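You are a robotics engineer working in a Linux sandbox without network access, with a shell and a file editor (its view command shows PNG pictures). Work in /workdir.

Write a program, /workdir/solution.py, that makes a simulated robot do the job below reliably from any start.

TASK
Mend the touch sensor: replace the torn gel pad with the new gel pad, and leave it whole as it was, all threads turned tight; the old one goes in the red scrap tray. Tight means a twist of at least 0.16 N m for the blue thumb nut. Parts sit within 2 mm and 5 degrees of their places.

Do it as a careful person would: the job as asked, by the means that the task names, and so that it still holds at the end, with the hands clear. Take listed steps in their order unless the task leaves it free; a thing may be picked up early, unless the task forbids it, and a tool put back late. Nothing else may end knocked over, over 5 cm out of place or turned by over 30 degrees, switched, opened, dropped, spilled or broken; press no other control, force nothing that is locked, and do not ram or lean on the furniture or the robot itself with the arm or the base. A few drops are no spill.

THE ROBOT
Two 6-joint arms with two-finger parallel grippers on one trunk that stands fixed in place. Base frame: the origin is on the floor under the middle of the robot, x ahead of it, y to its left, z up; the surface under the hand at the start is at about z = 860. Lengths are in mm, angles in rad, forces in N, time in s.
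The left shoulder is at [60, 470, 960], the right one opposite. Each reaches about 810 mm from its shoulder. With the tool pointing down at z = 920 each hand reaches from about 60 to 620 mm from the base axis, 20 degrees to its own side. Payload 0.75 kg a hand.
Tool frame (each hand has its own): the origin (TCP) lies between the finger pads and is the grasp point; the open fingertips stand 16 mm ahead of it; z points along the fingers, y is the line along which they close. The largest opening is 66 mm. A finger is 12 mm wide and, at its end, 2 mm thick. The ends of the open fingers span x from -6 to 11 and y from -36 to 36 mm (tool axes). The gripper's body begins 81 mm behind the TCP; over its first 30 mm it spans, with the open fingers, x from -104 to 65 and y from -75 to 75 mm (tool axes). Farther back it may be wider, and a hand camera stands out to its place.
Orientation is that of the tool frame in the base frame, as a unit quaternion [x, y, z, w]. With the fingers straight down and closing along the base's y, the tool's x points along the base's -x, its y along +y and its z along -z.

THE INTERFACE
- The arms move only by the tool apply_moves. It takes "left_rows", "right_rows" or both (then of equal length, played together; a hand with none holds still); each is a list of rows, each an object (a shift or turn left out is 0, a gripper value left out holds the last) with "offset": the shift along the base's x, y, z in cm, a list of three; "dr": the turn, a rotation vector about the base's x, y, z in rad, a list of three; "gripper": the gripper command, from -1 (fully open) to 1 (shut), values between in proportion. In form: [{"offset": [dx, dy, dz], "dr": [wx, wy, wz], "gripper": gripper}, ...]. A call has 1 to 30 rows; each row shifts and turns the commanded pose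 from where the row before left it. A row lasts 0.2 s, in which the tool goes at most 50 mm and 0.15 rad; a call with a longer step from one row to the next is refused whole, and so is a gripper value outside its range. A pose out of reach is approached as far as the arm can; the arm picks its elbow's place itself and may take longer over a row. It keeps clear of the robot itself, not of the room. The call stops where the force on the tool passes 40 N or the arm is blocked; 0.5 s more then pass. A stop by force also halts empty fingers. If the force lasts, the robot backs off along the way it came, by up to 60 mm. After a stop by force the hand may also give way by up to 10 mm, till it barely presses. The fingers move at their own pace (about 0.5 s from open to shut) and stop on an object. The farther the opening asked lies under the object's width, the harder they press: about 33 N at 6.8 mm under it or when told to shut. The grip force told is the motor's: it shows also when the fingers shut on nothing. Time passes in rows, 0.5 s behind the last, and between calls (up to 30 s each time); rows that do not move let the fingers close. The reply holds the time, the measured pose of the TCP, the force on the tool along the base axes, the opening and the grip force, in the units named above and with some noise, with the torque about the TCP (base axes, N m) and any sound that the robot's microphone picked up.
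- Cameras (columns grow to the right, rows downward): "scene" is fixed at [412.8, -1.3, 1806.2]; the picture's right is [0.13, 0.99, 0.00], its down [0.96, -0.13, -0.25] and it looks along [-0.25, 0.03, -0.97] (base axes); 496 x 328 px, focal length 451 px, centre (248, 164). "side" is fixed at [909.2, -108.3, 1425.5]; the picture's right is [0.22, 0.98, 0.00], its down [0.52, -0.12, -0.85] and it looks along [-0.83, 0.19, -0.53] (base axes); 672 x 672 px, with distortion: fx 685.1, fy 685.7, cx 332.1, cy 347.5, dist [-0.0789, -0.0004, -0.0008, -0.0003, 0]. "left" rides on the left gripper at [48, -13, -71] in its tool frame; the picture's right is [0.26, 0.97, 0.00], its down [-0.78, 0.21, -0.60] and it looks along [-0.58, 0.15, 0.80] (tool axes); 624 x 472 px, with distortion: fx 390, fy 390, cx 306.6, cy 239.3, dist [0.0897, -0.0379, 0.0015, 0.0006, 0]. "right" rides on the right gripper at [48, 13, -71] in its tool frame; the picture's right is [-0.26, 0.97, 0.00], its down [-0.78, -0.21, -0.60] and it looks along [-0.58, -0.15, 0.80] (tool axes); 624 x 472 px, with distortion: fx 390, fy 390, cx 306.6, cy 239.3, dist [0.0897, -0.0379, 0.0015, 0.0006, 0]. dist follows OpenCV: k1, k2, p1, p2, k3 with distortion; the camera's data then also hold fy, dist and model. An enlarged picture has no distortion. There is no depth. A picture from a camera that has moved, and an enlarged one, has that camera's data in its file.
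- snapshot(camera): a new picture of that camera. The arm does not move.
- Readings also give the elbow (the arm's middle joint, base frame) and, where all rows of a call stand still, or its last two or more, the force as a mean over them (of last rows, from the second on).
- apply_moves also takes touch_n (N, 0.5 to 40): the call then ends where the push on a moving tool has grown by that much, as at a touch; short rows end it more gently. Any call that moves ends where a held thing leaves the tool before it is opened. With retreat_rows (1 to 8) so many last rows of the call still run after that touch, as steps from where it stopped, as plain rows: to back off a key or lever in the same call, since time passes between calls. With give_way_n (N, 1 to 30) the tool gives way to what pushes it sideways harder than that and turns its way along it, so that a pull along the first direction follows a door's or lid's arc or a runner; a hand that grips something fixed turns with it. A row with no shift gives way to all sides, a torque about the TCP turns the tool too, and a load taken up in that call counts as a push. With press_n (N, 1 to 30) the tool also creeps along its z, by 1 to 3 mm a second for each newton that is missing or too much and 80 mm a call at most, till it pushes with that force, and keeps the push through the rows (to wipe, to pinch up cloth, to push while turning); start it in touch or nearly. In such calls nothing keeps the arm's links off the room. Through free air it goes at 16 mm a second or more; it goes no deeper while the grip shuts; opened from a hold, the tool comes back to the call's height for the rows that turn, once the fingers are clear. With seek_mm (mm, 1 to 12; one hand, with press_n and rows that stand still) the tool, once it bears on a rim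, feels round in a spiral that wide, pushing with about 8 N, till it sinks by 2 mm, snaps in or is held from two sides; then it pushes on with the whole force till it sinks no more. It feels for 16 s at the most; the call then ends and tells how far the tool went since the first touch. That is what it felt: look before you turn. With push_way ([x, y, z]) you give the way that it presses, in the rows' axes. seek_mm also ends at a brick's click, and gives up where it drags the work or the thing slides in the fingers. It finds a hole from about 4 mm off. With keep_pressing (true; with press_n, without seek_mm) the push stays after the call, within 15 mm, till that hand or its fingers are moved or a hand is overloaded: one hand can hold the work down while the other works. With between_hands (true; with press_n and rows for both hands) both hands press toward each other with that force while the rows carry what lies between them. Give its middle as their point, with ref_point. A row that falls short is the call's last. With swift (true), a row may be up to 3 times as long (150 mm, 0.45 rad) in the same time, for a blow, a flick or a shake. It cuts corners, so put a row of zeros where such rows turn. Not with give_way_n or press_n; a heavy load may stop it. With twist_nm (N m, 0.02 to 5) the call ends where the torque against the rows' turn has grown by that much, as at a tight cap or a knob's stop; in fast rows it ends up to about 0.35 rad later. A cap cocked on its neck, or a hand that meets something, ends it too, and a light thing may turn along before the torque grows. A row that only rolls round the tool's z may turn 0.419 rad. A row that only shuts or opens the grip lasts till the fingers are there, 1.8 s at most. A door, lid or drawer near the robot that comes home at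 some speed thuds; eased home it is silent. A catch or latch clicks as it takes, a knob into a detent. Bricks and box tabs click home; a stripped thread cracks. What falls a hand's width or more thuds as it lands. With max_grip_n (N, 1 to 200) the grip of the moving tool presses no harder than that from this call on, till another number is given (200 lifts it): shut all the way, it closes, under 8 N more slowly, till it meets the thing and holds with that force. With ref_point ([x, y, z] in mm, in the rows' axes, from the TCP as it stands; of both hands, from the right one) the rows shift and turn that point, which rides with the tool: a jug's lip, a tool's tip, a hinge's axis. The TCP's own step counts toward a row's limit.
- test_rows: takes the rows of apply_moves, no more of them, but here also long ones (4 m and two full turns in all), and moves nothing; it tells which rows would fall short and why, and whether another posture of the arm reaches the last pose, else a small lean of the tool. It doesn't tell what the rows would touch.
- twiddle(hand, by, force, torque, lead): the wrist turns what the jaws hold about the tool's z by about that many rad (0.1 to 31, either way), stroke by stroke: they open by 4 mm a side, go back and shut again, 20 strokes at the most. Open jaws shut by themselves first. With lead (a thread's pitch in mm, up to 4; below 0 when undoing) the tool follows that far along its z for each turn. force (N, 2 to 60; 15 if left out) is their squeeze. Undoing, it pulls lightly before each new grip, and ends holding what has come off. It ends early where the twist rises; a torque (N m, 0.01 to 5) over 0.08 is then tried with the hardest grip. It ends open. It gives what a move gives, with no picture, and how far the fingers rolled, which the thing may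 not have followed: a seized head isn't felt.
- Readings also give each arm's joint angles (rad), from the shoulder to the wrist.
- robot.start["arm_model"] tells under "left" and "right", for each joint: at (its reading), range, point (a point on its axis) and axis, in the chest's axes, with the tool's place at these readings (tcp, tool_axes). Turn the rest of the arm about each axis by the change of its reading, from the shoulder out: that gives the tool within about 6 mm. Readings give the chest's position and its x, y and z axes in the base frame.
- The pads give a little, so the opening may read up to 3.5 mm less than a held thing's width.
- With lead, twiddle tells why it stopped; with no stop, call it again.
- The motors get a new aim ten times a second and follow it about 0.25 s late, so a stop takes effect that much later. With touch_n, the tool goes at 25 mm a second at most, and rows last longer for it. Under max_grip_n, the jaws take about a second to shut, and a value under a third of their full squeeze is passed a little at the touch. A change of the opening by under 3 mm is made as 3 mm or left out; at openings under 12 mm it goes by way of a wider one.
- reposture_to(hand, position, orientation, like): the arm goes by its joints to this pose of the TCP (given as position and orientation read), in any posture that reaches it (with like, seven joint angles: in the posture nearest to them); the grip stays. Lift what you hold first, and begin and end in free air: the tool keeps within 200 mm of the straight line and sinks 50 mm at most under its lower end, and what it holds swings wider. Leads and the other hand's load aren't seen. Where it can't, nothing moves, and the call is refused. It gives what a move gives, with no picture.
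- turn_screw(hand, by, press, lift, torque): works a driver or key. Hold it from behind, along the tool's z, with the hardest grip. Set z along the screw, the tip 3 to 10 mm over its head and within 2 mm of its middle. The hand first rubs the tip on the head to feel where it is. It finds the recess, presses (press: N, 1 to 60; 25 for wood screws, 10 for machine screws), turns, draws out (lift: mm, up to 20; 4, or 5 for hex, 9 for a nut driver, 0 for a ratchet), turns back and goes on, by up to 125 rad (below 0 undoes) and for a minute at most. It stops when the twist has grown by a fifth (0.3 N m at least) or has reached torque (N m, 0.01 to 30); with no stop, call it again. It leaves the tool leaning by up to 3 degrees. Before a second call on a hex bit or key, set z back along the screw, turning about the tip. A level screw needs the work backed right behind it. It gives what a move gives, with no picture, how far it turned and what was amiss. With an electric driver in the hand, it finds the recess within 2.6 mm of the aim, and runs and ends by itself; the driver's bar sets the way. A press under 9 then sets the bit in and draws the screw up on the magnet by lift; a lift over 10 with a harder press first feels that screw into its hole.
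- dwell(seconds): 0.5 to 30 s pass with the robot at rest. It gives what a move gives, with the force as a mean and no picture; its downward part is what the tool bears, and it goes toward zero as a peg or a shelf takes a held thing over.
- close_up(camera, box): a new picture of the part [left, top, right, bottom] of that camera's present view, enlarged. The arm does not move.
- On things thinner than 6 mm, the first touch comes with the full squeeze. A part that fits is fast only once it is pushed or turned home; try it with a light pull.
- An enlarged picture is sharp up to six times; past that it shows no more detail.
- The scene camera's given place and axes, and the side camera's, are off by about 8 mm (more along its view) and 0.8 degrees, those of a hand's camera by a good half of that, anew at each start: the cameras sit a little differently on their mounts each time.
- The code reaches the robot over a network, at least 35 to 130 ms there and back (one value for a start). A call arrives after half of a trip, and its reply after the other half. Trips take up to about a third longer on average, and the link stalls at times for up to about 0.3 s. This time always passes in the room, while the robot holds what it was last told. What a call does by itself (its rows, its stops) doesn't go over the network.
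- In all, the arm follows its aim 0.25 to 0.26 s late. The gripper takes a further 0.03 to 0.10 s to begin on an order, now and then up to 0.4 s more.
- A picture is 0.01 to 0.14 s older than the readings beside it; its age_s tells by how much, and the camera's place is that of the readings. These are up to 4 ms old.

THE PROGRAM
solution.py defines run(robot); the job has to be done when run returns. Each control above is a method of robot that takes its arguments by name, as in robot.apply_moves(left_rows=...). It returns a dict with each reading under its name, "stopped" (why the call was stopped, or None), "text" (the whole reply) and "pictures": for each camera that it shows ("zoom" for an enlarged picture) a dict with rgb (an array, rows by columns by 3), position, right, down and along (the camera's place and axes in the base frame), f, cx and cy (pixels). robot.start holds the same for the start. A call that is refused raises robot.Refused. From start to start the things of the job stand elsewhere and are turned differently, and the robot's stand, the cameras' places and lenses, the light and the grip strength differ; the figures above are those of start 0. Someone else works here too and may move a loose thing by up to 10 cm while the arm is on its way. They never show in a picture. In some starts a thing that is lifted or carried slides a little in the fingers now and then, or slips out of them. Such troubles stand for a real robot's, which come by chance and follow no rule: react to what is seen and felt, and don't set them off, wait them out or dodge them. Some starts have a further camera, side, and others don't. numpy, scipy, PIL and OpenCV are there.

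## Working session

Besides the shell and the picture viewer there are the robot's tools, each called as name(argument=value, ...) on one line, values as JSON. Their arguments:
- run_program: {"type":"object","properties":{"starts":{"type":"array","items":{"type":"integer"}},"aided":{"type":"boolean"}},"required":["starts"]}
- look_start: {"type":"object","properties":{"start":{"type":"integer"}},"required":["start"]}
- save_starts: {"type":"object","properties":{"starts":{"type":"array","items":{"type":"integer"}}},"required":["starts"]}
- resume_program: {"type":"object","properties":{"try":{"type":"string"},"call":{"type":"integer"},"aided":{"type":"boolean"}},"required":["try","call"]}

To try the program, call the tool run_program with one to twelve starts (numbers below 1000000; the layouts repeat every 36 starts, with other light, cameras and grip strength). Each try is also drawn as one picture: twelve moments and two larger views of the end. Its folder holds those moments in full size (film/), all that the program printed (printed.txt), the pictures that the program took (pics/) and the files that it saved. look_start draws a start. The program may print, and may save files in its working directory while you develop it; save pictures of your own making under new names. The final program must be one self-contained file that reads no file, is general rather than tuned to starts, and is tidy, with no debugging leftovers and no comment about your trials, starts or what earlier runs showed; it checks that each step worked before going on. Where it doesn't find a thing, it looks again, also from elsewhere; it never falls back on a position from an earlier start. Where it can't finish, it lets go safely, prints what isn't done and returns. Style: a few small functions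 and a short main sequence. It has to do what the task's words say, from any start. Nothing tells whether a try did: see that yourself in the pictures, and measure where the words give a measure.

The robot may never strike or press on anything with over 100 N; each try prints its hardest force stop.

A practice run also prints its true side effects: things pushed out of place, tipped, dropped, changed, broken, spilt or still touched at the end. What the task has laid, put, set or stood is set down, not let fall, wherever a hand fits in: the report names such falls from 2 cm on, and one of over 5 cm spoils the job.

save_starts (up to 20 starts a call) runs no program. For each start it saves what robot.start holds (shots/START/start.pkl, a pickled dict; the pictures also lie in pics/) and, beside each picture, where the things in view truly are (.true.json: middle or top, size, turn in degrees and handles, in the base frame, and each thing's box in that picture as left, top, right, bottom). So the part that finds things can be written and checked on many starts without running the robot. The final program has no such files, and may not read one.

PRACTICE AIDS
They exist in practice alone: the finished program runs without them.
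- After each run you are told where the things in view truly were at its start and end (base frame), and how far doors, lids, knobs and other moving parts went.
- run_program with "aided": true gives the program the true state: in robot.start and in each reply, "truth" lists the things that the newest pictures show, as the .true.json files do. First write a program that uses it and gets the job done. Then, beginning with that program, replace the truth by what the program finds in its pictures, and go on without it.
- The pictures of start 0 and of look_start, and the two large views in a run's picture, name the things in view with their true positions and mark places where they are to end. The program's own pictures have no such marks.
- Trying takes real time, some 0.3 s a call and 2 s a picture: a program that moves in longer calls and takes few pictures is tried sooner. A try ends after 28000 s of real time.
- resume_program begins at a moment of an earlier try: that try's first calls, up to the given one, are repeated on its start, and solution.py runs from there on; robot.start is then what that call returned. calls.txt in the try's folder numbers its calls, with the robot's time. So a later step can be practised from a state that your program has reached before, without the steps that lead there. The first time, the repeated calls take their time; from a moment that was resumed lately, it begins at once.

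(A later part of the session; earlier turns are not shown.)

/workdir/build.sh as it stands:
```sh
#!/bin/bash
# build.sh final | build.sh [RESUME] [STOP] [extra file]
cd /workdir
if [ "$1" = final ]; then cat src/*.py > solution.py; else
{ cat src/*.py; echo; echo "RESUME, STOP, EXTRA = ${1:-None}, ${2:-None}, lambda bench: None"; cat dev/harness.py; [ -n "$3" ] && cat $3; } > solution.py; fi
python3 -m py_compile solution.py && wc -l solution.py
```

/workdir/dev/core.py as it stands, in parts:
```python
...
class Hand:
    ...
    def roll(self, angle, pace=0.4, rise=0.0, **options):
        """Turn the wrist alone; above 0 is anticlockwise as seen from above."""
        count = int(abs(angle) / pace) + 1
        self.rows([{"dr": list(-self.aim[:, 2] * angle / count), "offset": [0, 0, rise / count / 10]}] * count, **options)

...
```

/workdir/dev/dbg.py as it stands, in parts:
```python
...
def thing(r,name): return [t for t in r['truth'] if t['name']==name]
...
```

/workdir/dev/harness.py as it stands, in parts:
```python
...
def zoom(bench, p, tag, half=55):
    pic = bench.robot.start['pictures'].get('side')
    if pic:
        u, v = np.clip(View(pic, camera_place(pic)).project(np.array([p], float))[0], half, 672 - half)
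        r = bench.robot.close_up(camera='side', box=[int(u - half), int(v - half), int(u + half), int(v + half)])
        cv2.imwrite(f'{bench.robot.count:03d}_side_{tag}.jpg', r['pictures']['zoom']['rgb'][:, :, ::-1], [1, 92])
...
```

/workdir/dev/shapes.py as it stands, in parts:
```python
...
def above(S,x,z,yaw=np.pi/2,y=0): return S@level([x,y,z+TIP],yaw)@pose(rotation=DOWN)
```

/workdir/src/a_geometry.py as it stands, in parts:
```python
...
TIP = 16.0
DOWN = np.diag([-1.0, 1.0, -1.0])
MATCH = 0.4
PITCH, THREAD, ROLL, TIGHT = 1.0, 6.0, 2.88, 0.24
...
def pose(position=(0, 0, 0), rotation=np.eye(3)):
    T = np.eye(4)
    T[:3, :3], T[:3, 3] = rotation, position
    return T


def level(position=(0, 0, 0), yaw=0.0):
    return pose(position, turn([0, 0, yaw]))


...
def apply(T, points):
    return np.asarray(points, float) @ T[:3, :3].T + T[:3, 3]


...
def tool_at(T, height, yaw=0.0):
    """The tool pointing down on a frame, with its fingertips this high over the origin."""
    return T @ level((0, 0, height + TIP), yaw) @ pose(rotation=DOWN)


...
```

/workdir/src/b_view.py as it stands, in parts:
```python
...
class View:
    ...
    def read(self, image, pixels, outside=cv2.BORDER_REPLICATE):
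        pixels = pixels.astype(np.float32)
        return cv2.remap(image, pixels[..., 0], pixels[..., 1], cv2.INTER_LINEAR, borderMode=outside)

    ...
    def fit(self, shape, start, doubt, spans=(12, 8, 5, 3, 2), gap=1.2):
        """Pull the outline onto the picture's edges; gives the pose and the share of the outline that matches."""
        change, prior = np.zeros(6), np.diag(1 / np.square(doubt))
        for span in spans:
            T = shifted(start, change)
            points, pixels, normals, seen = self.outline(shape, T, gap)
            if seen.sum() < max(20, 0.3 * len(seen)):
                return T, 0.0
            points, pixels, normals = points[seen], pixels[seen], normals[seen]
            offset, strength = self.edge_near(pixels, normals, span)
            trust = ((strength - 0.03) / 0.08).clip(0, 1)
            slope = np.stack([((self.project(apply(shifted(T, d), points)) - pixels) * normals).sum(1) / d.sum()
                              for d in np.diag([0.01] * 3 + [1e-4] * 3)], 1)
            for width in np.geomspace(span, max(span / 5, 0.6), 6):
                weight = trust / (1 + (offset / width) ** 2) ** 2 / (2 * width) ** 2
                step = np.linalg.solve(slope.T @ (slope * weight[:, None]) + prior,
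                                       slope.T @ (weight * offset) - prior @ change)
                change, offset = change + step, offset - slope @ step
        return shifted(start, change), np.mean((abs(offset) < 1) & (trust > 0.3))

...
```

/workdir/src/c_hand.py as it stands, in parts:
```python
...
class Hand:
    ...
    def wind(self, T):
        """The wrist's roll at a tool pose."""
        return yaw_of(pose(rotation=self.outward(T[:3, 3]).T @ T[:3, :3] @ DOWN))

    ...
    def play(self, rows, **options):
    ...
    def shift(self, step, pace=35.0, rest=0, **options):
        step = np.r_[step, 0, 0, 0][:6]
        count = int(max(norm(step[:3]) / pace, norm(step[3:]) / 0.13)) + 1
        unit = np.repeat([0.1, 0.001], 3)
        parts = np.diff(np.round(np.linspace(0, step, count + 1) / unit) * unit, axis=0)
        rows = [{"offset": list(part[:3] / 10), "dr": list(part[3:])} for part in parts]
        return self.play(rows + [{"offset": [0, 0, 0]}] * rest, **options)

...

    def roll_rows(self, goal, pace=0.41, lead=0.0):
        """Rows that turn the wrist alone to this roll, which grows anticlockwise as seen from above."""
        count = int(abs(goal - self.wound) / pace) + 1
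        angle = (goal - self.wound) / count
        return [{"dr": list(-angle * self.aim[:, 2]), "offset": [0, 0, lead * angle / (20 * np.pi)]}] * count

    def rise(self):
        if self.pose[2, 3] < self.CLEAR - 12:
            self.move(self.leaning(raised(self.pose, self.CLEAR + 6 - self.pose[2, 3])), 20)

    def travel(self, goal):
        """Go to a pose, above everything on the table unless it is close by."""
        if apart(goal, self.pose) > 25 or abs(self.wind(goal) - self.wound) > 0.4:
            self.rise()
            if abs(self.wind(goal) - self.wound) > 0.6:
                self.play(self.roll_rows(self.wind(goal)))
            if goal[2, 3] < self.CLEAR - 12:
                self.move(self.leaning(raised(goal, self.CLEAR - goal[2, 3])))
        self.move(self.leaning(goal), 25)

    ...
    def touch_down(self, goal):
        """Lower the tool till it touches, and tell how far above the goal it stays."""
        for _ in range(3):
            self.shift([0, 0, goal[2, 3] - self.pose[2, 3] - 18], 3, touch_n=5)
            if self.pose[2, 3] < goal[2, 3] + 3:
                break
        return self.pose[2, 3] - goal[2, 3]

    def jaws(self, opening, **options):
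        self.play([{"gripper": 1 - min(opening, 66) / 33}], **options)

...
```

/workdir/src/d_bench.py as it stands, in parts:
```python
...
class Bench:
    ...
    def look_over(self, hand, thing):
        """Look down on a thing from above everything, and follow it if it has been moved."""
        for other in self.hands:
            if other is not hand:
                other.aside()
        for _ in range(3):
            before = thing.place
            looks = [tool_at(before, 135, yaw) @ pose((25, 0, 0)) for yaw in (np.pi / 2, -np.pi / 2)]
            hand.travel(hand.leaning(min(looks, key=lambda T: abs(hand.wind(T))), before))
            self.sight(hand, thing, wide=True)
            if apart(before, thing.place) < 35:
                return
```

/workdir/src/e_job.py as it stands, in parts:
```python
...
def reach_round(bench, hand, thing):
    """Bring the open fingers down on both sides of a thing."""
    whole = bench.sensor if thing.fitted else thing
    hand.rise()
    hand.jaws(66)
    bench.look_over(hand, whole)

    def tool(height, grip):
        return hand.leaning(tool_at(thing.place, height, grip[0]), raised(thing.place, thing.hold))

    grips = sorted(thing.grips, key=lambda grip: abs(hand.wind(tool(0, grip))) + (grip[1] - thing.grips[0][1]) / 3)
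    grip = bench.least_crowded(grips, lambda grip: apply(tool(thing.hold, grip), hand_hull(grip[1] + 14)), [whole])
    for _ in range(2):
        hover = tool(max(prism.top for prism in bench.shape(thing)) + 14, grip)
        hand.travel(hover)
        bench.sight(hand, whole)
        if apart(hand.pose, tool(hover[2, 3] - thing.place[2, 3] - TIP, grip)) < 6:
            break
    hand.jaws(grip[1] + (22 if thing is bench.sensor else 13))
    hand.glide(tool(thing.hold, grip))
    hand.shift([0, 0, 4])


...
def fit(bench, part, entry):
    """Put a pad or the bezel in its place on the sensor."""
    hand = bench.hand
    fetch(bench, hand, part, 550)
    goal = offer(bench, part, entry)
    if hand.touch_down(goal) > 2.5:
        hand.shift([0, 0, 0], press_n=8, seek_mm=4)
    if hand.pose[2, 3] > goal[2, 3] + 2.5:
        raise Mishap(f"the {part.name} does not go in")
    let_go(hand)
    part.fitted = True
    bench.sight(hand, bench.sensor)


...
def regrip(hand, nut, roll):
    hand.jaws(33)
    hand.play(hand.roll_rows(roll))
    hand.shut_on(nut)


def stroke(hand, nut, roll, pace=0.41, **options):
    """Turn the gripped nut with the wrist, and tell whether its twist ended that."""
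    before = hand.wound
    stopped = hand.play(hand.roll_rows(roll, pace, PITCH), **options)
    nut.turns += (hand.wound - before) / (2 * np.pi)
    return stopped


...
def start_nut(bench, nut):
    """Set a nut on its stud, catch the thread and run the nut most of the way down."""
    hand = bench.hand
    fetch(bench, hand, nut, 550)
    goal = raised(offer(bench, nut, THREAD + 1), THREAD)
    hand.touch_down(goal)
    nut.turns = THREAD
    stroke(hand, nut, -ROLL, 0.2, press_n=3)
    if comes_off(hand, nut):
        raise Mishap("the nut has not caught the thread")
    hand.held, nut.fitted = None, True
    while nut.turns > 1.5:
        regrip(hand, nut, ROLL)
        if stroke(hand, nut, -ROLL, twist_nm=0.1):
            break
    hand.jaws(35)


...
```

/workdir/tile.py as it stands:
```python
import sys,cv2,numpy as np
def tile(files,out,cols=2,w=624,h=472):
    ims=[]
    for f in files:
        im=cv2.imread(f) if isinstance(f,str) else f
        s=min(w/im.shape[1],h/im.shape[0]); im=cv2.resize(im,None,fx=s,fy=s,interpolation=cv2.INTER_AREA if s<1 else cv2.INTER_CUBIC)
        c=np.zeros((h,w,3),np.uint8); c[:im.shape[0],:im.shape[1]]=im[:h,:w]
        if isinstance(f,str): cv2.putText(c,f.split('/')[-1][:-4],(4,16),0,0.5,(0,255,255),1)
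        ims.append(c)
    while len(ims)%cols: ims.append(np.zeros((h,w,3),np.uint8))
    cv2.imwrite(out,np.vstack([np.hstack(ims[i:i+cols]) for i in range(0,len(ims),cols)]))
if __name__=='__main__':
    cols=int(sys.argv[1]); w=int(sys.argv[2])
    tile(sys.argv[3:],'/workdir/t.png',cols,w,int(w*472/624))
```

View /workdir/runs/014_start0/film.png

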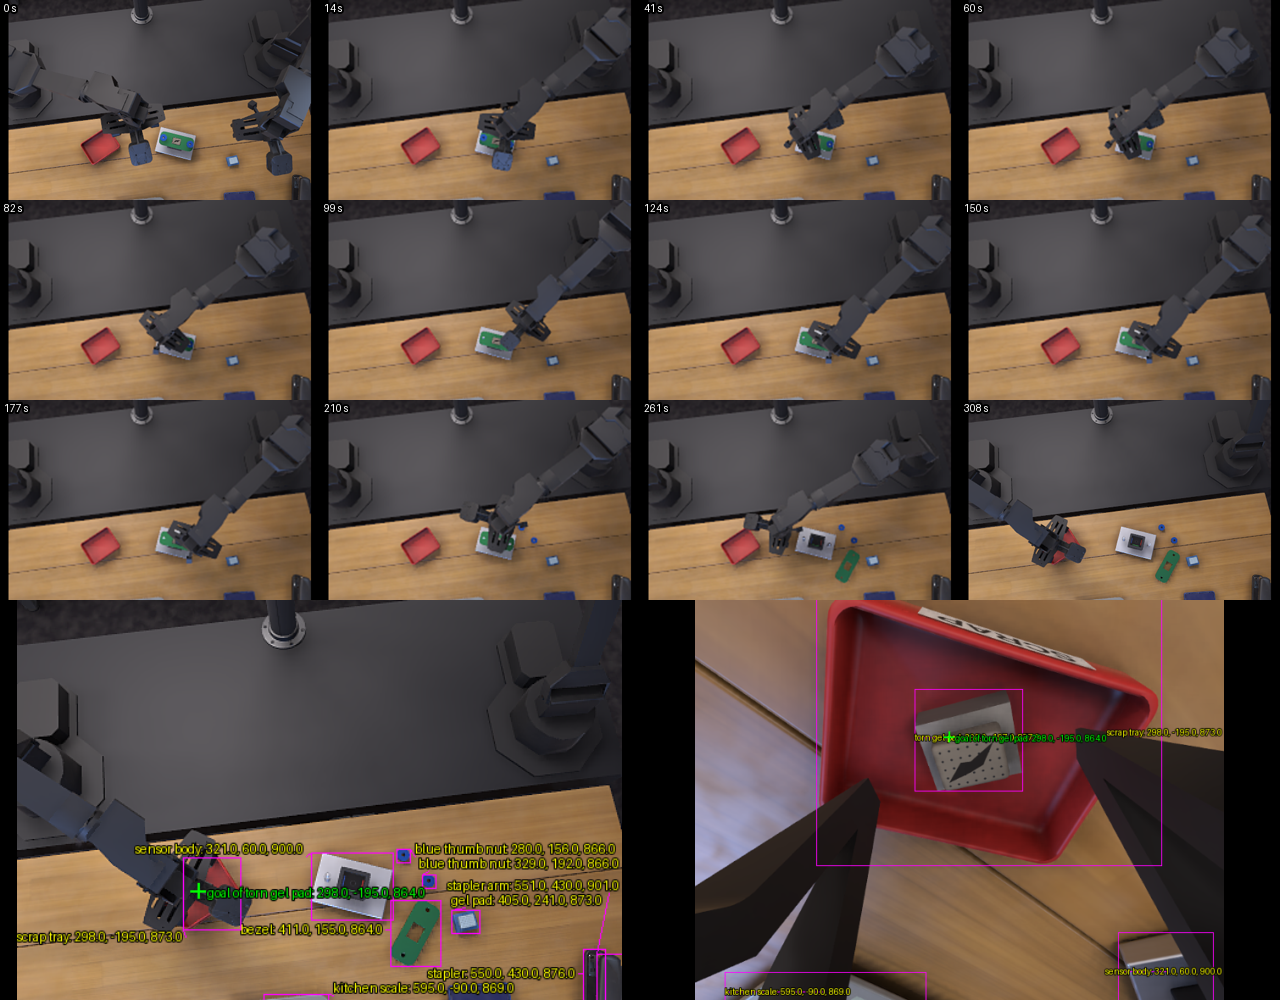

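```bash
cd /workdir; python3 - <<'EOF'
p='src/c_hand.py'; s=open(p).read()
old=s[s.index('    def roll_rows('):s.index('    def rise(')]
s=s.replace(old,'''    def roll(self, goal, pace=0.41, rise=0.0, **options):
        """Turn the wrist alone to this roll, which grows anticlockwise as seen from above."""
        count = int(abs(goal - self.wound) / pace) + 1
        row = {"dr": list((self.wound - goal) / count * self.aim[:, 2]), "offset": [0, 0, rise / count / 10]}
        return self.play([row] * count, **options)

''')
s=s.replace("self.play(self.roll_rows(self.wind(goal)))","self.roll(self.wind(goal))")
open(p,'w').write(s)
p='src/e_job.py'; s=open(p).read()
s=s.replace('''    hand.jaws(33)
    hand.play(hand.roll_rows(roll))
''','''    hand.jaws(33)
    height = nut.place[2, 3] + PITCH * min(nut.turns, THREAD) + nut.hold + TIP
    hand.roll(roll, rise=0.8 * (height - hand.pose[2, 3]))
''')
s=s.replace("    stopped = hand.play(hand.roll_rows(roll, pace, PITCH), **options)\n","    stopped = hand.roll(roll, pace, PITCH * (roll - before) / (2 * np.pi), **options)\n")
s=s.replace("    hand.held, nut.fitted = None, True\n","    hand.held, nut.fitted, nut.place = None, True, bench.sensor.place @ level(nut.seat)\n")
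s=s.replace("    hand.shift([0, 0, 4])\n","    hand.shift([0, 0, 2])\n")
open(p,'w').write(s)
p='src/a_geometry.py'; s=open(p).read(); s=s.replace("MATCH = 0.4","MATCH = 0.5"); open(p,'w').write(s)
EOF
cat > dev/x_zoom.py <<'EOF'
_offer = offer
def offer(bench, part, entry):
    goal = _offer(bench, part, entry); zoom(bench, apply(bench.sensor.place, np.add(part.seat, [0, 0, 12])), 'offer', 45); return goal
EOF
./build.sh '("014_start0",6)' 10 dev/x_zoom.py
```

```text
1029 solution.py
```

resume_program(try="runs/014_start0", call=206, aided=true)

```text
start 0: the program ran to its end; ended at 435 s after 106 calls; force stops 0; side effects: ts bezel is still touched; picture: runs/015_start0/film.png
truly, at the start (base frame, mm): sensor body middle [323.0, 59.0, 900.0], turned -112.0 degrees; gel pad middle [405.0, 241.0, 873.0], turned -85.0 degrees; bezel middle [323.0, 59.0, 930.0], turned -112.0 degrees; blue thumb nut middle [338.0, 99.0, 940.0], turned -112.0 degrees; blue thumb nut middle [307.0, 19.0, 940.0], turned -112.0 degrees; torn gel pad middle [323.0, 59.0, 923.0], turned -112.0 degrees; red scrap tray top [298.0, -195.0, 864.0], turned -63.0 degrees; scrap tray middle [298.0, -195.0, 873.0], turned -63.0 degrees; ink pad middle [540.0, 240.0, 866.0], turned -94.0 degrees; kitchen scale tare button middle [507.0, -142.0, 879.0], slid to -0.0 (shut 0.0, open 2.0); rubber stamp middle [540.0, 100.0, 899.0], turned -82.0 degrees; stapler arm middle [551.0, 430.0, 901.0], turned to -0.0 degrees (shut 0.0, open 9.0); stapler middle [550.0, 430.0, 876.0], turned -15.0 degrees; kitchen scale middle [595.0, -90.0, 869.0], turned -92.0 degrees; mug middle [700.0, 280.0, 907.0], turned 110.0 degrees; pen pot middle [695.0, 110.0, 909.0], turned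 -90.0 degrees
truly, at the end (base frame, mm): sensor body middle [321.0, 60.0, 900.0], turned -111.0 degrees; gel pad middle [321.0, 60.0, 923.0], turned -112.0 degrees; bezel middle [260.0, 464.0, 1118.0], turned 1.0 degrees; blue thumb nut middle [329.0, 192.0, 866.0], turned -154.0 degrees; blue thumb nut middle [280.0, 156.0, 866.0], turned -136.0 degrees; torn gel pad middle [296.0, -197.0, 877.0], turned 148.0 degrees; red scrap tray top [298.0, -195.0, 864.0], turned -63.0 degrees; spray head middle [493.0, -686.0, 988.0], turned -90.0 degrees; stapler arm middle [551.0, 430.0, 901.0], turned to -0.0 degrees (shut 0.0, open 9.0); spray bottle middle [493.0, -700.0, 959.0], turned -90.0 degrees; scrap tray middle [298.0, -195.0, 873.0], turned -63.0 degrees; stapler middle [550.0, 430.0, 876.0], turned -15.0 degrees; ink pad middle [540.0, 240.0, 866.0], turned -94.0 degrees
truly, parts that move: kitchen scale tare button slides from 0 (shut) to 2 (open) mm: -0 at the start, -0 to -0 on the way, -0 at the end; stapler arm turns from 0 (shut) to 9 (open) degrees: -0 at the start, -0 to -0 on the way, -0 at the end
Trouble: the sensor is not where it was
Trouble: the sensor is not where it was
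Trouble: the sensor is not where it was
Trouble: the sensor is not where it was
Trouble: the sensor is not where it was
Not done: put the bezel on
```

```bash
cd /workdir; cat > lg.sh <<'EOF'
#!/bin/bash
# lg.sh RUN  -> sights and steps ; lg.sh RUN A B -> all lines of calls A..B
f=$(ls -d /workdir/runs/$1*/ | head -1)log.txt
if [ -z "$2" ]; then grep -E "^(SIGHT|===|!!)" $f | sed -E 's/ tilt -?0.0 -?0.0\]/]/; s/<[a-z_]+ m/ m/' | cut -c1-200
else awk -v a=$2 -v b=$3 '/^  [0-9]/{n=$1} /^SIGHT/{n=substr($2,1,3)+0} n>=a&&n<=b' $f | sed -E 's/ r\[0. 0. 0.\] //; s/ tilt -?0.0 -?0.0\]/]/; s/ d\[0 0 0\]//; s/<[a-z_]+ (d\[|\{|->)/ \1/; s/  +/ /g; s/stopped in row/row/; s/\((left|right) hand\): //' | cut -c1-${4:-190}; fi
EOF
chmod +x lg.sh; ./lg.sh 015 222 275; ls runs/015_start0/*.jpg
```

```text
 222 t327 l reach_round<take d[0. 0. 2.] -> p[406.5 240. 11.2] z[2.6 3.5] q-0.88 f[-0.5 -0.4 1.6] tz0.02 w43.0 g0.1 
 223 t328 l jaws<shut_on<lift{'max_grip_n': 200} -> p[406.3 240. 11.1] z[2.6 3.5] q-0.88 f[ 0.4 -0.8 0.1] tz0.00 w28.8 g32.9 
 224 t330 l lift<take d[ 0. 0. 35.] -> p[403.1 242.2 33.5] z[1.3 4.3] q-0.89 f[ 0.2 0. -2.3] tz-0.05 w28.8 g32.7 
 225 t332 l move<rise d[ 0. 0. 97.5] -> p[406.3 239.5 128.8] z[1.3 4.3] q-0.92 f[ 0.5 -0.4 -2.6] tz-0.01 w28.8 g32.9 
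 226 t334 l roll<travel d[0. 0. 0.] r[-4.7 -4.6 86.7] -> p[406.5 239.7 131.9] z[1.3 4.4] q0.60 f[-0.1 0.1 -3. ] tz-0.02 w28.8 g33.0 
 227 t336 l move<travel d[-105.2 -171. 1.4] r[ -1.2 -0.7 -22.7] -> p[300.9 71.9 140.3] z[4. 1.] q0.64 f[-3. 5.3 -1.8] tz0.00 w28.8 g32.7 
SIGHT 228_sensor look_over<offer<offer m [0.8, 0.95] [324.9 58.4 -1.2 yaw 65.8] moved [0.9 0. 0.6] skew [-3.6 -0.5 0. ] grip [ 1. -0.4 27.1] tilt [0.4 1.4]
 truth sensor bo [321.0, 60.0, 900.0] -111.0 0; gel pad [296.0, 72.0, 1004.0] -21.0 2; bezel [411.0, 155.0, 864.0] -38.0 0; blue thum [329.0, 192.0, 866.0] -154.0 0; blue thum [280.0, 156.0,
 229 t338 l roll<travel d[0. 0. 0.] r[ 7.4 0.5 -93. ] -> p[302.5 70.4 141. ] z[4. 1.2] q-0.98 f[-2.4 4.9 -1.9] tz0.00 w28.8 g33.2 
 230 t339 l move<travel d[ 21.7 -13. -16. ] r[ 0.7 -0.3 3. ] -> p[323. 56.8 124.3] z[4.4 2.3] q-0.96 f[-3.8 5.7 -2.7] tz-0.05 w28.8 g32.7 
 231 t340 l move<travel d[ 1.2 0.6 -30.7] r[-0.2 0.1 0.8] -> p[324.7 55.9 98.4] z[4.4 1.9] q-0.95 f[ 1.2 -1.7 2.2] tz0.01 w28.8 g32.8 
SIGHT 232_sensor offer<offer<fit m [0.74, 0.98] [323.8 57.3 -1.3 yaw 65.6] moved [-1.2 -1. -0.2] skew [-4.4 -0.2 0. ] grip [ 1.1 -0.3 27.1] tilt [-0. 1.]
 truth sensor bo [321.0, 60.0, 900.0] -111.0 0; gel pad [321.0, 57.0, 962.0] -111.0 0; bezel [411.0, 155.0, 864.0] -38.0 0; blue thum [329.0, 192.0, 866.0] -154.0 0; blue thum [280.0, 156.0,
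 233 t341 l offer<offer d[0. 0. 0.] r[ 0.2 -0.2 0. ] -> p[324.6 56.5 97. ] z[4.4 1.9] q-0.94 f[ 1. -0.2 1.3] tz-0.03 w28.8 g32.9 
 234 t342 l glide<offer d[-1. -0.1 -7.8] -> p[324.5 56.3 91.3] z[4.4 1.8] q-0.94 f[ 1. -0.6 1.5] tz0.00 w28.8 g33.3 
 235 t342 l glide<offer d[-0.9 0.1 -5. ] -> p[324.1 57.3 86. ] z[4.3 2. ] q-0.93 f[ 0.6 -1.7 2.1] tz0.01 w28.8 g33.1 
 236 t343 l glide<offer d[-0.6 -0.6 -4. ] -> p[323.1 56.9 82.2] z[4.4 1.8] q-0.93 f[ 0.6 -1.2 1.8] tz0.01 w28.8 g33.1 
SIGHT 237_sensor offer<offer<fit m [0.76, 0.95] [324.1 57.9 -1.5 yaw 65.5] moved [ 0.3 0.5 -0.2] skew [-4.3 -0.2 0. ] grip [ 1.2 -0.2 27. ] tilt [-0.3 0.2]
 truth sensor bo [321.0, 60.0, 900.0] -111.0 0; gel pad [320.0, 58.0, 945.0] -110.0 0; bezel [411.0, 155.0, 864.0] -38.0 0; blue thum [329.0, 192.0, 866.0] -154.0 0; blue thum [280.0, 156.0,
 238 t344 l offer<offer d[0. 0. 0.] r[ 0.3 0.8 -1.1] -> p[322.5 57.7 77.6] z[3.8 2.5] q-0.94 f[-2.6 3.5 -1.6] tz0.00 w28.8 g33.0 
 239 t345 l glide<offer d[ 0.9 -0.6 -4.3] -> p[322.5 56.5 75.3] z[3.7 2.4] q-0.94 f[-1.5 1. 0.9] tz0.04 w28.8 g32.9 
 240 t346 l glide<offer d[ 0.9 0.2 -4. ] -> p[323.1 55.1 73.4] z[3.9 2.1] q-0.94 f[ 0. -1.2 1.3] tz0.00 w28.8 g33.8 
 241 t346 l glide<offer d[ 0.4 1.2 -4. ] -> p[322.5 56.2 68.8] z[3.9 2.2] q-0.94 f[ 1.2 -1.4 1.5] tz0.03 w28.8 g32.8 
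 242 t347 l glide<offer d[0.9 0.4 0. ] -> p[323.7 57.2 67.5] z[3.9 2.2] q-0.95 f[ 0. -2.1 1.3] tz0.00 w28.8 g33.7 
SIGHT 243_sensor offer<offer<fit m [0.78, 0.93] [324.1 58.0 -1.6 yaw 65.3] moved [ 0. 0.1 -0.1] skew [-4.2 -0.1 0. ] grip [ 1.4 -0.2 26.6] tilt [-0.3 -0.2]
 truth sensor bo [321.0, 60.0, 900.0] -111.0 0; gel pad [320.0, 59.0, 931.0] -111.0 0; bezel [411.0, 155.0, 864.0] -38.0 0; blue thum [329.0, 192.0, 866.0] -154.0 0; blue thum [280.0, 156.0,
 245 t349 l touch_down<fit d[ 0. 0. -26.5]{'touch_n': 5} -> p[324.3 59.2 60.9] z[3.5 2.6] q-0.95 f[-3. 4.4 -2.5] tz-0.07 w28.8 g32.2 row 6 the force on the tool changed by as much as was ask
 246 t350 l jaws<let_go -> p[323.9 59. 61.3] z[3.4 2.5] q-0.95 f[-2.8 5.1 -1.1] tz0.00 w41.8 g0.0 
 247 t352 l let_go<fit d[ 0. -0.1 35. ] -> p[323.8 59. 84.6] z[2.9 3.5] q-0.96 f[-0.2 0. -2.1] tz0.01 w41.8 g0.0 
 248 t353 l jaws<let_go -> p[324.3 59.4 86. ] z[3. 3.6] q-0.96 f[-0.6 -0.1 -2.3] tz-0.01 w65.8 g0.0 
SIGHT 249_sensor fit<attempt<run m [0.9] [323.9 58.1 -1.9 yaw 65.5] moved [-0.2 0.2 -0.3] skew [-4.2 0.1 0. ]
 truth sensor bo [321.0, 60.0, 900.0] -111.0 0; gel pad [321.0, 60.0, 923.0] -112.0 0; bezel [411.0, 155.0, 864.0] -38.0 0; blue thum [329.0, 192.0, 866.0] -154.0 0; blue thum [280.0, 156.0,
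=== STEP 7 put the bezel on (call 249)
 250 t354 l move<rise d[ 0. 0. 45.] -> p[324.3 58.6 128.6] z[2.8 3.9] q-0.97 f[ 0.2 -0.5 -2.9] tz-0.01 w65.8 g0.0 
 251 t355 l jaws<reach_round -> p[324.3 58.6 129. ] z[2.8 3.9] q-0.97 f[ 0.3 -1.1 -1.8] tz0.00 w65.8 g0.0 
 252 t357 l roll<travel d[0. 0. 0.] r[-10.6 -4. 147.5] -> p[324.9 57.8 132.1] z[3.1 3.7] q1.60 f[ 1.5 -3.5 0. ] tz-0.01 w65.8 g0.1 
 253 t359 l move<travel d[72.1 78.3 1.5] r[-1.5 -0.7 14.7] -> p[399.2 135.2 134.7] z[2.9 2.4] q1.65 f[ 5.9 -5. 1.3] tz0.05 w65.8 g0.0 
SIGHT 254_bezel look_over<reach_round<take m [0.95] [412.9 152.8 -2.9 yaw 139.0] moved [-0.9 -1.8 -1.5] skew [-4.8 -0.4 0. ]
 truth sensor bo [321.0, 60.0, 900.0] -111.0 0; gel pad [321.0, 60.0, 923.0] -112.0 0; bezel [411.0, 155.0, 864.0] -38.0 0; blue thum [329.0, 192.0, 866.0] -154.0 0; blue thum [280.0, 156.0,
 255 t360 l roll<travel d[0. 0. 0.] r[ 7.4 1.8 -93.1] -> p[398.5 135.5 134.4] z[3.1 2.7] q0.03 f[ 3.5 -3.7 1.2] tz0.03 w65.8 g0.0 
 256 t361 l move<travel d[14.4 17.3 -9.4] r[ 1. -0.1 3.6] -> p[412.7 152.1 128. ] z[3. 3.4] q0.04 f[ 4. -4.2 1.3] tz0.02 w65.8 g0.0 
 257 t363 l move<travel d[ 0.2 0.7 -109.5] r[0.4 0.1 0.9] -> p[412.7 154.8 29.1] z[3.9 3.3] q0.09 f[ 0.8 -0.6 1.3] tz0.00 w65.8 g0.1 
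SIGHT 258_bezel reach_round<take<fetch m [0.84] [414.5 153.7 -1.2 yaw 137.9] moved [1.6 0.9 1.7] skew [-4.6 -0.5 0. ]
 truth sensor bo [321.0, 60.0, 900.0] -111.0 0; gel pad [321.0, 60.0, 923.0] -112.0 0; bezel [411.0, 155.0, 864.0] -38.0 0; blue thum [329.0, 192.0, 866.0] -154.0 0; blue thum [280.0, 156.0,
 259 t364 l jaws<reach_round -> p[412.6 155. 28.3] z[3.9 3.3] q0.09 f[ 1.3 -1.6 1.9] tz0.02 w56.8 g0.0 
 260 t365 l glide<reach_round d[ 1.3 -0.9 -13.5] -> p[413.2 153.7 14.4] z[3.9 3.2] q0.09 f[0.7 0. 2.1] tz0.01 w56.8 g0.1 
 261 t366 l glide<reach_round d[ 0.9 0. -6.5] -> p[413.6 153.1 8.3] z[4. 3.2] q0.09 f[ 0.3 -0.3 1.9] tz0.01 w56.8 g0.1 
 262 t367 l glide<reach_round d[ 0.6 0.4 -4. ] -> p[414.1 152.8 4.4] z[4. 3.2] q0.09 f[ 0.6 -1.5 1.7] tz0.03 w56.8 g0.1 
 263 t367 l glide<reach_round d[ 0.3 0.6 -3.1] -> p[414. 153.3 1.6] z[4. 3.2] q0.09 f[-0.1 -0.6 2.5] tz0.03 w56.8 g0.1 
 264 t368 l reach_round<take d[0. 0. 2.] -> p[414. 153.5 1.4] z[4. 3.2] q0.09 f[-0.4 0.1 1.6] tz0.02 w56.8 g0.0 
 265 t370 l jaws<shut_on<lift{'max_grip_n': 200} -> p[414.1 153.6 1.3] z[3.8 3.1] q0.09 f[ 1. -1.4 3.6] tz-0.01 w43.2 g33.3 
 266 t372 l lift<take d[ 0. 0. 35.] -> p[410.4 157.5 20.2] z[2.4 4.7] q0.08 f[-0.5 -0.7 -3.3] tz0.01 w43.2 g33.0 
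 267 t374 l move<rise d[ 0. 0. 110.8] -> p[414. 154.6 131.1] z[2.5 4.7] q0.05 f[-0.4 -0.8 -3.6] tz0.02 w43.2 g33.3 
 268 t376 l move<travel d[-112.9 -86.1 2. ] r[-2.8 -2.3 16.3] -> p[301.1 68.9 140.3] z[4.9 3.3] q0.64 f[-1.8 1.6 -3.3] tz-0.02 w43.2 g33.0 
SIGHT 269_sensor look_over<offer<offer m [0.8, 0.0] [323.9 58.1 -1.9 yaw 65.5] moved [0. 0. 0.] skew [-4.6 -0.5 0. ] grip [ 1.3 -0.1 17.7] tilt [-0.4 1. ]
 truth sensor bo [321.0, 60.0, 900.0] -111.0 0; gel pad [321.0, 60.0, 923.0] -112.0 0; bezel [296.0, 70.0, 1004.0] -23.0 1; blue thum [329.0, 192.0, 866.0] -154.0 0; blue thum [280.0, 156.0,
!! Trouble: the sensor is not where it was
 272 t379 r jaws<recover<attempt{'max_grip_n': 200} -> p[ 261.6 -468.9 263.1] z[1.5 4.2] q-0.04 f[0.1 0.9 0.2] tz-0.01 w65.8 g0.1 
 273 t380 l roll<travel d[0. 0. 0.] r[ 3.9 1. -36.5] -> p[301.9 68.2 141.6] z[5.1 3. ] q0.01 f[-1.8 2.2 -3.6] tz-0.01 w43.2 g33.4 
 274 t384 l move<travel d[-42. 401.8 112.3] r[-1. 1. 60.6] -> p[262.2 467.9 260.4] z[-0.1 4.9] q0.06 f[ 0.1 -0.4 -4. ] tz0.00 w43.2 g33.0 
runs/015_start0/212_new_pad.jpg
runs/015_start0/216_new_pad.jpg
runs/015_start0/228_sensor.jpg
runs/015_start0/232_sensor.jpg
runs/015_start0/237_sensor.jpg
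runs/015_start0/243_sensor.jpg
runs/015_start0/244_side_offer.jpg
runs/015_start0/249_sensor.jpg
runs/015_start0/254_bezel.jpg
runs/015_start0/258_bezel.jpg
runs/015_start0/269_sensor.jpg
runs/015_start0/277_sensor.jpg
runs/015_start0/281_sensor.jpg
runs/015_start0/287_sensor.jpg
runs/015_start0/296_sensor.jpg
runs/015_start0/305_sensor.jpg
runs/015_start0/309_sensor.jpg
```

```bash
cd /workdir/runs/015_start0; python3 ../../tile.py 3 500 228_sensor.jpg 232_sensor.jpg 243_sensor.jpg 244_side_offer.jpg 269_sensor.jpg 277_sensor.jpg
```

```text
(no output)
```

View /workdir/t.png

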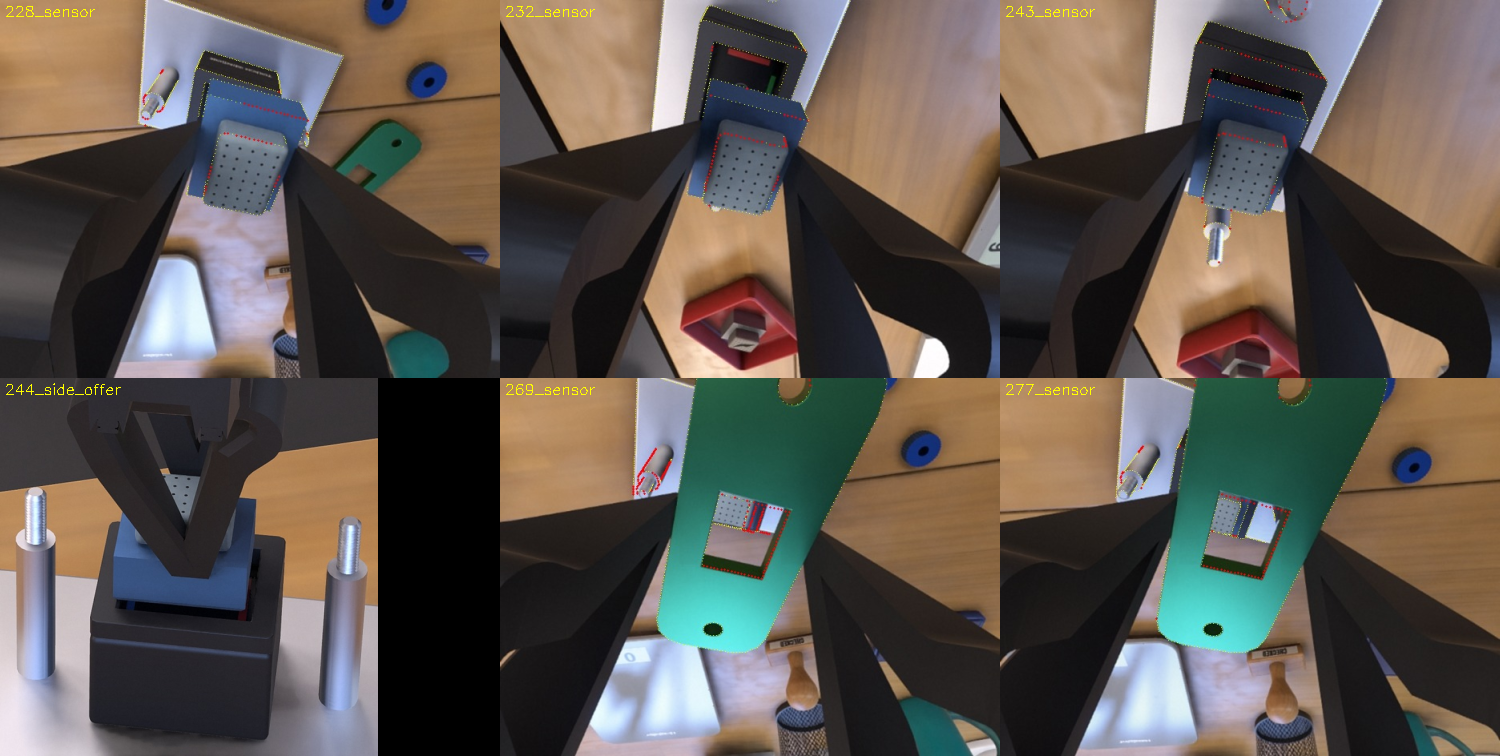

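```bash
cd /workdir; python3 - <<'EOF'
p='src/b_view.py'; s=open(p).read()
s=s.replace("if seen.sum() < max(20, 0.3 * len(seen)):","if seen.sum() < 20:")
s=s.replace("np.mean((abs(offset) < 1) & (trust > 0.3))","np.sum((abs(offset) < 1) & (trust > 0.3)) / max(len(points), 50 + 0.1 * len(seen))")
open(p,'w').write(s)
p='src/d_bench.py'; s=open(p).read()
s=s.replace('''        for _ in range(3):
            before = thing.place
            looks = [tool_at(before, 135, yaw) @ pose((25, 0, 0)) for''','''        stand_off = pose((25, -35 * np.sign(hand.told_mount[1, 3]) if hand.held else 0, 0))
        for _ in range(3):
            before = thing.place
            looks = [tool_at(before, 135, yaw) @ stand_off for''')
open(p,'w').write(s)
p='src/e_job.py'; s=open(p).read()
s=s.replace("hand.touch_down(goal) > 2.5","hand.touch_down(goal) > 3").replace("goal[2, 3] + 2.5","goal[2, 3] + 3")
open(p,'w').write(s)
EOF
./build.sh '("015_start0",7)' 10 dev/x_zoom.py
```

```text
1030 solution.py
```

resume_program(try="runs/015_start0", call=249, aided=true)

```text
start 0: the program ran to its end; ended at 726 s after 271 calls; force stops 0; side effects: ts nut0 is still touched; picture: runs/016_start0/film.png
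truly, at the start (base frame, mm): sensor body middle [323.0, 59.0, 900.0], turned -112.0 degrees; gel pad middle [405.0, 241.0, 873.0], turned -85.0 degrees; bezel middle [323.0, 59.0, 930.0], turned -112.0 degrees; blue thumb nut middle [338.0, 99.0, 940.0], turned -112.0 degrees; blue thumb nut middle [307.0, 19.0, 940.0], turned -112.0 degrees; torn gel pad middle [323.0, 59.0, 923.0], turned -112.0 degrees; red scrap tray top [298.0, -195.0, 864.0], turned -63.0 degrees; scrap tray middle [298.0, -195.0, 873.0], turned -63.0 degrees; ink pad middle [540.0, 240.0, 866.0], turned -94.0 degrees; kitchen scale tare button middle [507.0, -142.0, 879.0], slid to -0.0 (shut 0.0, open 2.0); rubber stamp middle [540.0, 100.0, 899.0], turned -82.0 degrees; stapler arm middle [551.0, 430.0, 901.0], turned to -0.0 degrees (shut 0.0, open 9.0); stapler middle [550.0, 430.0, 876.0], turned -15.0 degrees; kitchen scale middle [595.0, -90.0, 869.0], turned -92.0 degrees; mug middle [700.0, 280.0, 907.0], turned 110.0 degrees; pen pot middle [695.0, 110.0, 909.0], turned -90.0 degrees
truly, at the end (base frame, mm): sensor body middle [325.0, 66.0, 900.0], turned -114.0 degrees; gel pad middle [325.0, 66.0, 923.0], turned -114.0 degrees; bezel middle [325.0, 66.0, 930.0], turned -113.0 degrees; blue thumb nut middle [343.0, 105.0, 941.0], turned -110.0 degrees; blue thumb nut middle [308.0, 26.0, 941.0], turned -117.0 degrees; torn gel pad middle [296.0, -197.0, 877.0], turned 148.0 degrees; red scrap tray top [298.0, -195.0, 864.0], turned -63.0 degrees; rubber stamp middle [540.0, 100.0, 899.0], turned -82.0 degrees; ink pad middle [540.0, 240.0, 866.0], turned -94.0 degrees; kitchen scale tare button middle [507.0, -142.0, 879.0], slid to -0.0 (shut 0.0, open 2.0); scrap tray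 middle [298.0, -195.0, 873.0], turned -63.0 degrees; spray head middle [493.0, -686.0, 988.0], turned -90.0 degrees; kitchen scale middle [595.0, -90.0, 869.0], turned -92.0 degrees; pen pot middle [695.0, 110.0, 909.0], turned -90.0 degrees; spray bottle middle [493.0, -700.0, 959.0], turned -90.0 degrees; stapler arm middle [551.0, 430.0, 901.0], turned to -0.0 degrees (shut 0.0, open 9.0)
truly, parts that move: kitchen scale tare button slides from 0 (shut) to 2 (open) mm: -0 at the start, -0 to -0 on the way, -0 at the end; stapler arm turns from 0 (shut) to 9 (open) degrees: -0 at the start, -0 to -0 on the way, -0 at the end
Trouble: the bezel does not go in
Trouble: the bezel does not go in
Trouble: the bezel does not go in
```

```bash
cd /workdir; ./lg.sh 016 | cut -c1-170 | head -36; ./lg.sh 016 269 292 420 | grep -v "^SIGHT" | sed -E 's/blue thum.*//; s/gel pad [^;]*;//' | cut -c1-400
```

```text
=== STEP 7 put the bezel on (call 249)
SIGHT 254_bezel look_over<reach_round m [0.94] [412.7 153.0 -2.9 yaw 138.9] moved [-1.1 -1.6 -1.5] skew [-4.8 -0.2  0. ]
SIGHT 258_bezel reach_round<take m [0.85] [413.9 154.3 -1.3 yaw 137.8] moved [1.2 1.3 1.6] skew [-4.4  0.   0. ]
SIGHT 269_sensor look_over<offer m [0.8, 0.91] [323.1 59.3 -1.6 yaw 65.7] moved [-0.8  1.2  0.3] skew [-3.8 -0.2  0. ] grip [ 1.  -0.2 17.6] tilt [-0.7  0.8]
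SIGHT 273_sensor offer<offer m [0.83, 0.98] [324.3 57.4 -3.5 yaw 65.7] moved [ 1.2 -1.9 -1.9] skew [-3.8 -0.3  0. ] grip [ 1.5 -0.1 17.9] tilt [ 0.2 -0.1]
SIGHT 279_sensor offer<offer m [0.84, 0.8] [323.5 55.3 -3.4 yaw 65.6] moved [-0.9 -2.2  0.1] skew [-4.4 -0.7 -0. ] grip [ 1.1 -0.1 18. ] tilt [-0.3  0.1]
SIGHT 285_sensor offer<offer m [0.85, 0.77] [323.5 55.9 -4.0 yaw 65.6] moved [ 0.   0.6 -0.5] skew [-4.6 -0.7  0. ] grip [ 1.3 -0.1 17.9] tilt [-0.1  0.3]
!! Trouble: the bezel does not go in
SIGHT 297_sensor look_over<offer m [0.78, 0.89] [323.1 59.0 -1.4 yaw 65.6] moved [-0.4  3.1  2.6] skew [-3.8 -0.3  0. ] grip [ 1.  -0.1 17.3] tilt [-0.4  0.6]
SIGHT 301_sensor offer<offer m [0.86, 0.93] [324.8 57.0 -3.2 yaw 65.7] moved [ 1.7 -1.9 -1.9] skew [-3.7 -0.3  0. ] grip [ 1.6 -0.  17.6] tilt [ 0.4 -0.4]
SIGHT 309_sensor offer<offer m [0.85, 0.83] [323.7 55.5 -2.9 yaw 65.5] moved [-1.  -1.5  0.4] skew [-4.5 -0.7 -0. ] grip [ 1.1 -0.  17.7] tilt [-0.1 -0.2]
SIGHT 320_sensor offer<offer m [0.86, 0.74] [323.6 55.7 -3.8 yaw 65.5] moved [-0.2  0.2 -0.9] skew [-4.7 -0.8 -0. ] grip [ 1.2 -0.1 17.7] tilt [ 0.1 -0.1]
!! Trouble: the bezel does not go in
SIGHT 332_sensor look_over<offer m [0.82, 0.92] [323.2 59.0 -1.5 yaw 65.6] moved [-0.4  3.3  2.2] skew [-3.8 -0.3  0. ] grip [ 1.  -0.1 16.8] tilt [0.6 0.5]
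SIGHT 336_sensor offer<offer m [0.84, 0.94] [324.6 57.6 -2.5 yaw 65.7] moved [ 1.5 -1.4 -0.9] skew [-3.8 -0.2  0. ] grip [ 1.   0.  17.2] tilt [ 1.1 -0.6]
SIGHT 344_sensor offer<offer m [0.84, 0.82] [323.5 55.5 -2.5 yaw 65.6] moved [-1.2 -2.1 -0.1] skew [-4.7 -0.7  0. ] grip [ 1.1 -0.  17.2] tilt [ 1.  -0.3]
SIGHT 349_sensor offer<offer m [0.84, 0.78] [323.4 55.4 -3.6 yaw 65.7] moved [-0.1 -0.1 -1.1] skew [-4.3 -0.5  0. ] grip [ 1.4 -0.  17.1] tilt [ 1.2 -0.1]
!! Trouble: the bezel does not go in
SIGHT 361_sensor look_over<offer m [0.84, 0.91] [323.3 59.0 -1.5 yaw 65.6] moved [-0.1  3.6  2.1] skew [-3.8 -0.2  0. ] grip [ 1.  -0.  16.5] tilt [1.7 0.4]
SIGHT 365_sensor offer<offer m [0.83, 0.92] [324.5 57.4 -2.7 yaw 65.8] moved [ 1.2 -1.6 -1.2] skew [-3.8 -0.2  0. ] grip [ 0.9  0.  16.9] tilt [ 2.3 -0.7]
SIGHT 370_sensor offer<offer m [0.83, 0.93] [324.4 56.8 -3.4 yaw 65.6] moved [-0.1 -0.6 -0.7] skew [-3.7 -0.4  0. ] grip [ 1.  -0.  16.9] tilt [ 2.1 -0.5]
SIGHT 376_sensor offer<offer m [0.83, 0.83] [324.3 58.2 -2.1 yaw 65.4] moved [-0.2  1.4  1.3] skew [-3.8  0.3  0. ] grip [ 1.1 -0.  16.9] tilt [ 2.2 -0.2]
SIGHT 388_sensor fit<attempt m [0.84] [323.2 58.7 -1.7 yaw 65.6] moved [-1.   0.5  0.4] skew [-4.3  0.7  0. ]
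=== STEP 8 put the first nut on (call 388)
SIGHT 392_nut look_over<reach_round m [0.92] [281.5 157.0 -3.5 yaw -43.2] moved [-2.4  1.5 -1.3] skew [-4.   0.4  0. ]
SIGHT 396_nut reach_round<take m [1.0] [283.3 155.8 -1.5 yaw -43.1] moved [ 1.8 -1.2  2. ] skew [-4.   0.3  0. ]
SIGHT 407_sensor look_over<offer m [0.99, 0.8] [321.9 58.9 -2.4 yaw 65.8] moved [-1.4  0.2 -0.7] skew [-4.3 -0.1  0. ] grip [ 0.   0.1 21.2] tilt [0.  0.5]
SIGHT 410_sensor offer<offer m [1.0, 0.76] [325.2 59.4 -0.1 yaw 65.8] moved [3.3 0.5 2.3] skew [-3.8  0.8  0. ] grip [ 0.1  0.1 21.1] tilt [-0.   0.5]
SIGHT 416_sensor offer<offer m [1.0, 0.78] [325.5 59.6 -0.4 yaw 65.5] moved [ 0.3  0.2 -0.3] skew [-3.6  1.   0.1] grip [ 0.1  0.1 21.1] tilt [-0.1  0.4]
SIGHT 420_sensor offer<offer m [0.99, 0.76] [325.5 59.6 -0.0 yaw 65.4] moved [-0.  -0.   0.4] skew [-3.7  1.   0.1] grip [ 0.1  0.1 21.1] tilt [-0.1  0.3]
=== STEP 9 put the second nut on (call 452)
SIGHT 457_nut look_over<reach_round m [0.87] [330.6 193.7 -2.8 yaw -40.6] moved [-2.3  2.4 -0.9] skew [-3.6  0.7  0. ]
SIGHT 461_nut reach_round<take m [0.95] [331.9 192.2 -1.6 yaw -41.5] moved [ 1.3 -1.6  1.2] skew [-3.6  0.7  0. ]
SIGHT 472_sensor look_over<offer m [0.99, 0.83] [321.5 57.3 -0.1 yaw 65.3] moved [-4.  -2.3 -0.1] skew [-4.1 -0.3  0. ] grip [-0.2  0.  19.8] tilt [-1.8 -0.1]
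SIGHT 474_sensor offer<offer m [1.0, 0.83] [321.2 58.6 0.1 yaw 65.3] moved [-0.3  1.3  0.2] skew [-4.1 -0.2  0. ] grip [-0.1 -0.  19.6] tilt [-2.  -0.1]
SIGHT 479_sensor offer<offer m [1.0, 0.82] [321.1 58.6 -0.1 yaw 65.5] moved [-0.1  0.  -0.2] skew [-4.2 -0.3  0. ] grip [-0.1  0.  19.6] tilt [-2.1 -0.2]
 truth sensor bo [321.0, 60.0, 900.0] -111.0 0;  bezel [313.0, 101.0, 1004.0] -23.0 1; 
 270 t377 l roll<travel d[0. 0. 0.] r[ 9.3 2. -88.2] -> p[317.6 100.2 140.1] z[5. 3.2] q-0.95 f[ 1.8 -3.5 -1.2] tz0.00 w43.2 g32.9 
 271 t378 l move<travel d[ 5.1 -41.6 -15.1] r[-1.9 1.4 -0.7] -> p[321.9 60.9 131.9] z[4.1 0.5] q-0.95 f[-3.7 5.5 -3. ] tz-0.02 w43.2 g32.2 
 272 t379 l move<travel d[ 0.8 -2.3 -22.9] r[0.7 0.5 0.4] -> p[324.2 56.4 112.4] z[3.9 0.8] q-0.94 f[-0.3 -0.5 1.4] tz0.00 w43.2 g33.1 
 truth sensor bo [321.0, 60.0, 900.0] -111.0 0;  bezel [321.0, 58.0, 976.0] -111.0 1; 
 274 t380 l offer<offer d[0. 0. 0.] r[1.7 0.9 0.1] -> p[323.7 58.4 107.7] z[2.7 2.9] q-0.94 f[-4.2 5.2 -3.5] tz-0.01 w43.2 g33.0 
 275 t381 l glide<offer d[ 0.1 -1.7 -6.2] -> p[323.5 56.5 104.3] z[2.7 3. ] q-0.94 f[-1.4 1.9 -1. ] tz0.02 w43.2 g33.2 
 276 t382 l glide<offer d[ 0.2 -0.4 -4.5] -> p[324.4 54.9 101.7] z[3. 2.5] q-0.94 f[ 1. -0.8 1.8] tz-0.02 w43.2 g32.5 
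 277 t382 l glide<offer d[-0.4 0.8 -4. ] -> p[323.9 55.9 97.1] z[2.9 2.7] q-0.94 f[ 0.5 -2.8 0.8] tz0.00 w43.2 g32.7 
 278 t383 l glide<offer d[-0.1 0.1 -1.7] -> p[323.7 56. 94.8] z[2.8 2.8] q-0.94 f[ 0.8 -0.8 1.3] tz0.02 w43.2 g32.8 
 truth sensor bo [321.0, 60.0, 900.0] -111.0 0;  bezel [320.0, 58.0, 959.0] -111.0 2; 
 280 t384 l offer<offer d[0. 0. 0.] r[-0.1 -0.5 0.1] -> p[323.7 55.8 92.5] z[2.9 2.6] q-0.94 f[ 1.8 -2.7 0.1] tz0.02 w43.2 g33.0 
 281 t385 l glide<offer d[-0.4 -1. -4.5] -> p[322.9 55.4 88.2] z[3.1 2.6] q-0.94 f[ 1.3 -2.6 0.5] tz0.00 w43.2 g32.9 
 282 t386 l glide<offer d[ 0.2 -0.8 -4. ] -> p[323.4 54.2 87.9] z[3.3 2.3] q-0.94 f[0.5 0. 1. ] tz0.01 w43.2 g33.3 
 283 t386 l glide<offer d[-0.2 0.1 -4. ] -> p[323.4 53.7 83.8] z[3.2 2.2] q-0.93 f[ 0.8 -0.3 0.9] tz0.00 w43.2 g32.4 
 284 t387 l glide<offer d[-0.2 0.4 -0.3] -> p[323. 54.3 81.9] z[3.1 2.3] q-0.93 f[ 1.4 -1.9 2.5] tz-0.02 w43.2 g32.7 
 truth sensor bo [321.0, 60.0, 900.0] -111.0 0;  bezel [319.0, 56.0, 946.0] -111.0 1; 
 287 t388 l touch_down<fit d[ 0. 0. -35.9]{'touch_n': 5} -> p[322.4 55.6 81.5] z[3.2 2.5] q-0.93 f[-2.5 3.5 -0.7] tz-0.01 w43.2 g32.7 row 3 the force on the tool changed by as much as was asked; the commanded pose now lies on the row's line, as far along as the tool got
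 288 t390 l touch_down<fit d[ 0. 0. -35.5]{'touch_n': 5} -> p[322.4 55.7 81.5] z[3.2 2.6] q-0.93 f[-1.9 2.1 -1.9] tz-0.01 w43.2 g32.5 row 4 the force on the tool changed by as much as was asked; the commanded pose now lies on the row's line, as far along as the tool got
 289 t391 l touch_down<fit d[ 0. 0. -35.5]{'touch_n': 5} -> p[322.3 56.1 82. ] z[3.2 2.6] q-0.93 f[-2.4 3.8 -2.3] tz-0.01 w43.2 g32.5 row 3 the force on the tool changed by as much as was asked; the commanded pose now lies on the row's line, as far along as the tool got
 290 t408 l fit<attempt d[0. 0. 0.]{'press_n': 8, 'seek_mm': 4} -> p[325.8 58.9 76.6] z[2.3 2.1] q-0.96 f[-3.2 4.2 7.9] tz-0.14 w43.0 g32.0 the left tool went since the first touch: [3.1, 3.7, -4.6]
!! Trouble: the bezel does not go in
 292 t411 l move<rise d[ 0. 0. 54.4] -> p[326.4 59.6 120.5] z[2. 3.2] q-0.95 f[-2. 3.7 -4.5] tz0.04 w43.0 g32.6 
```

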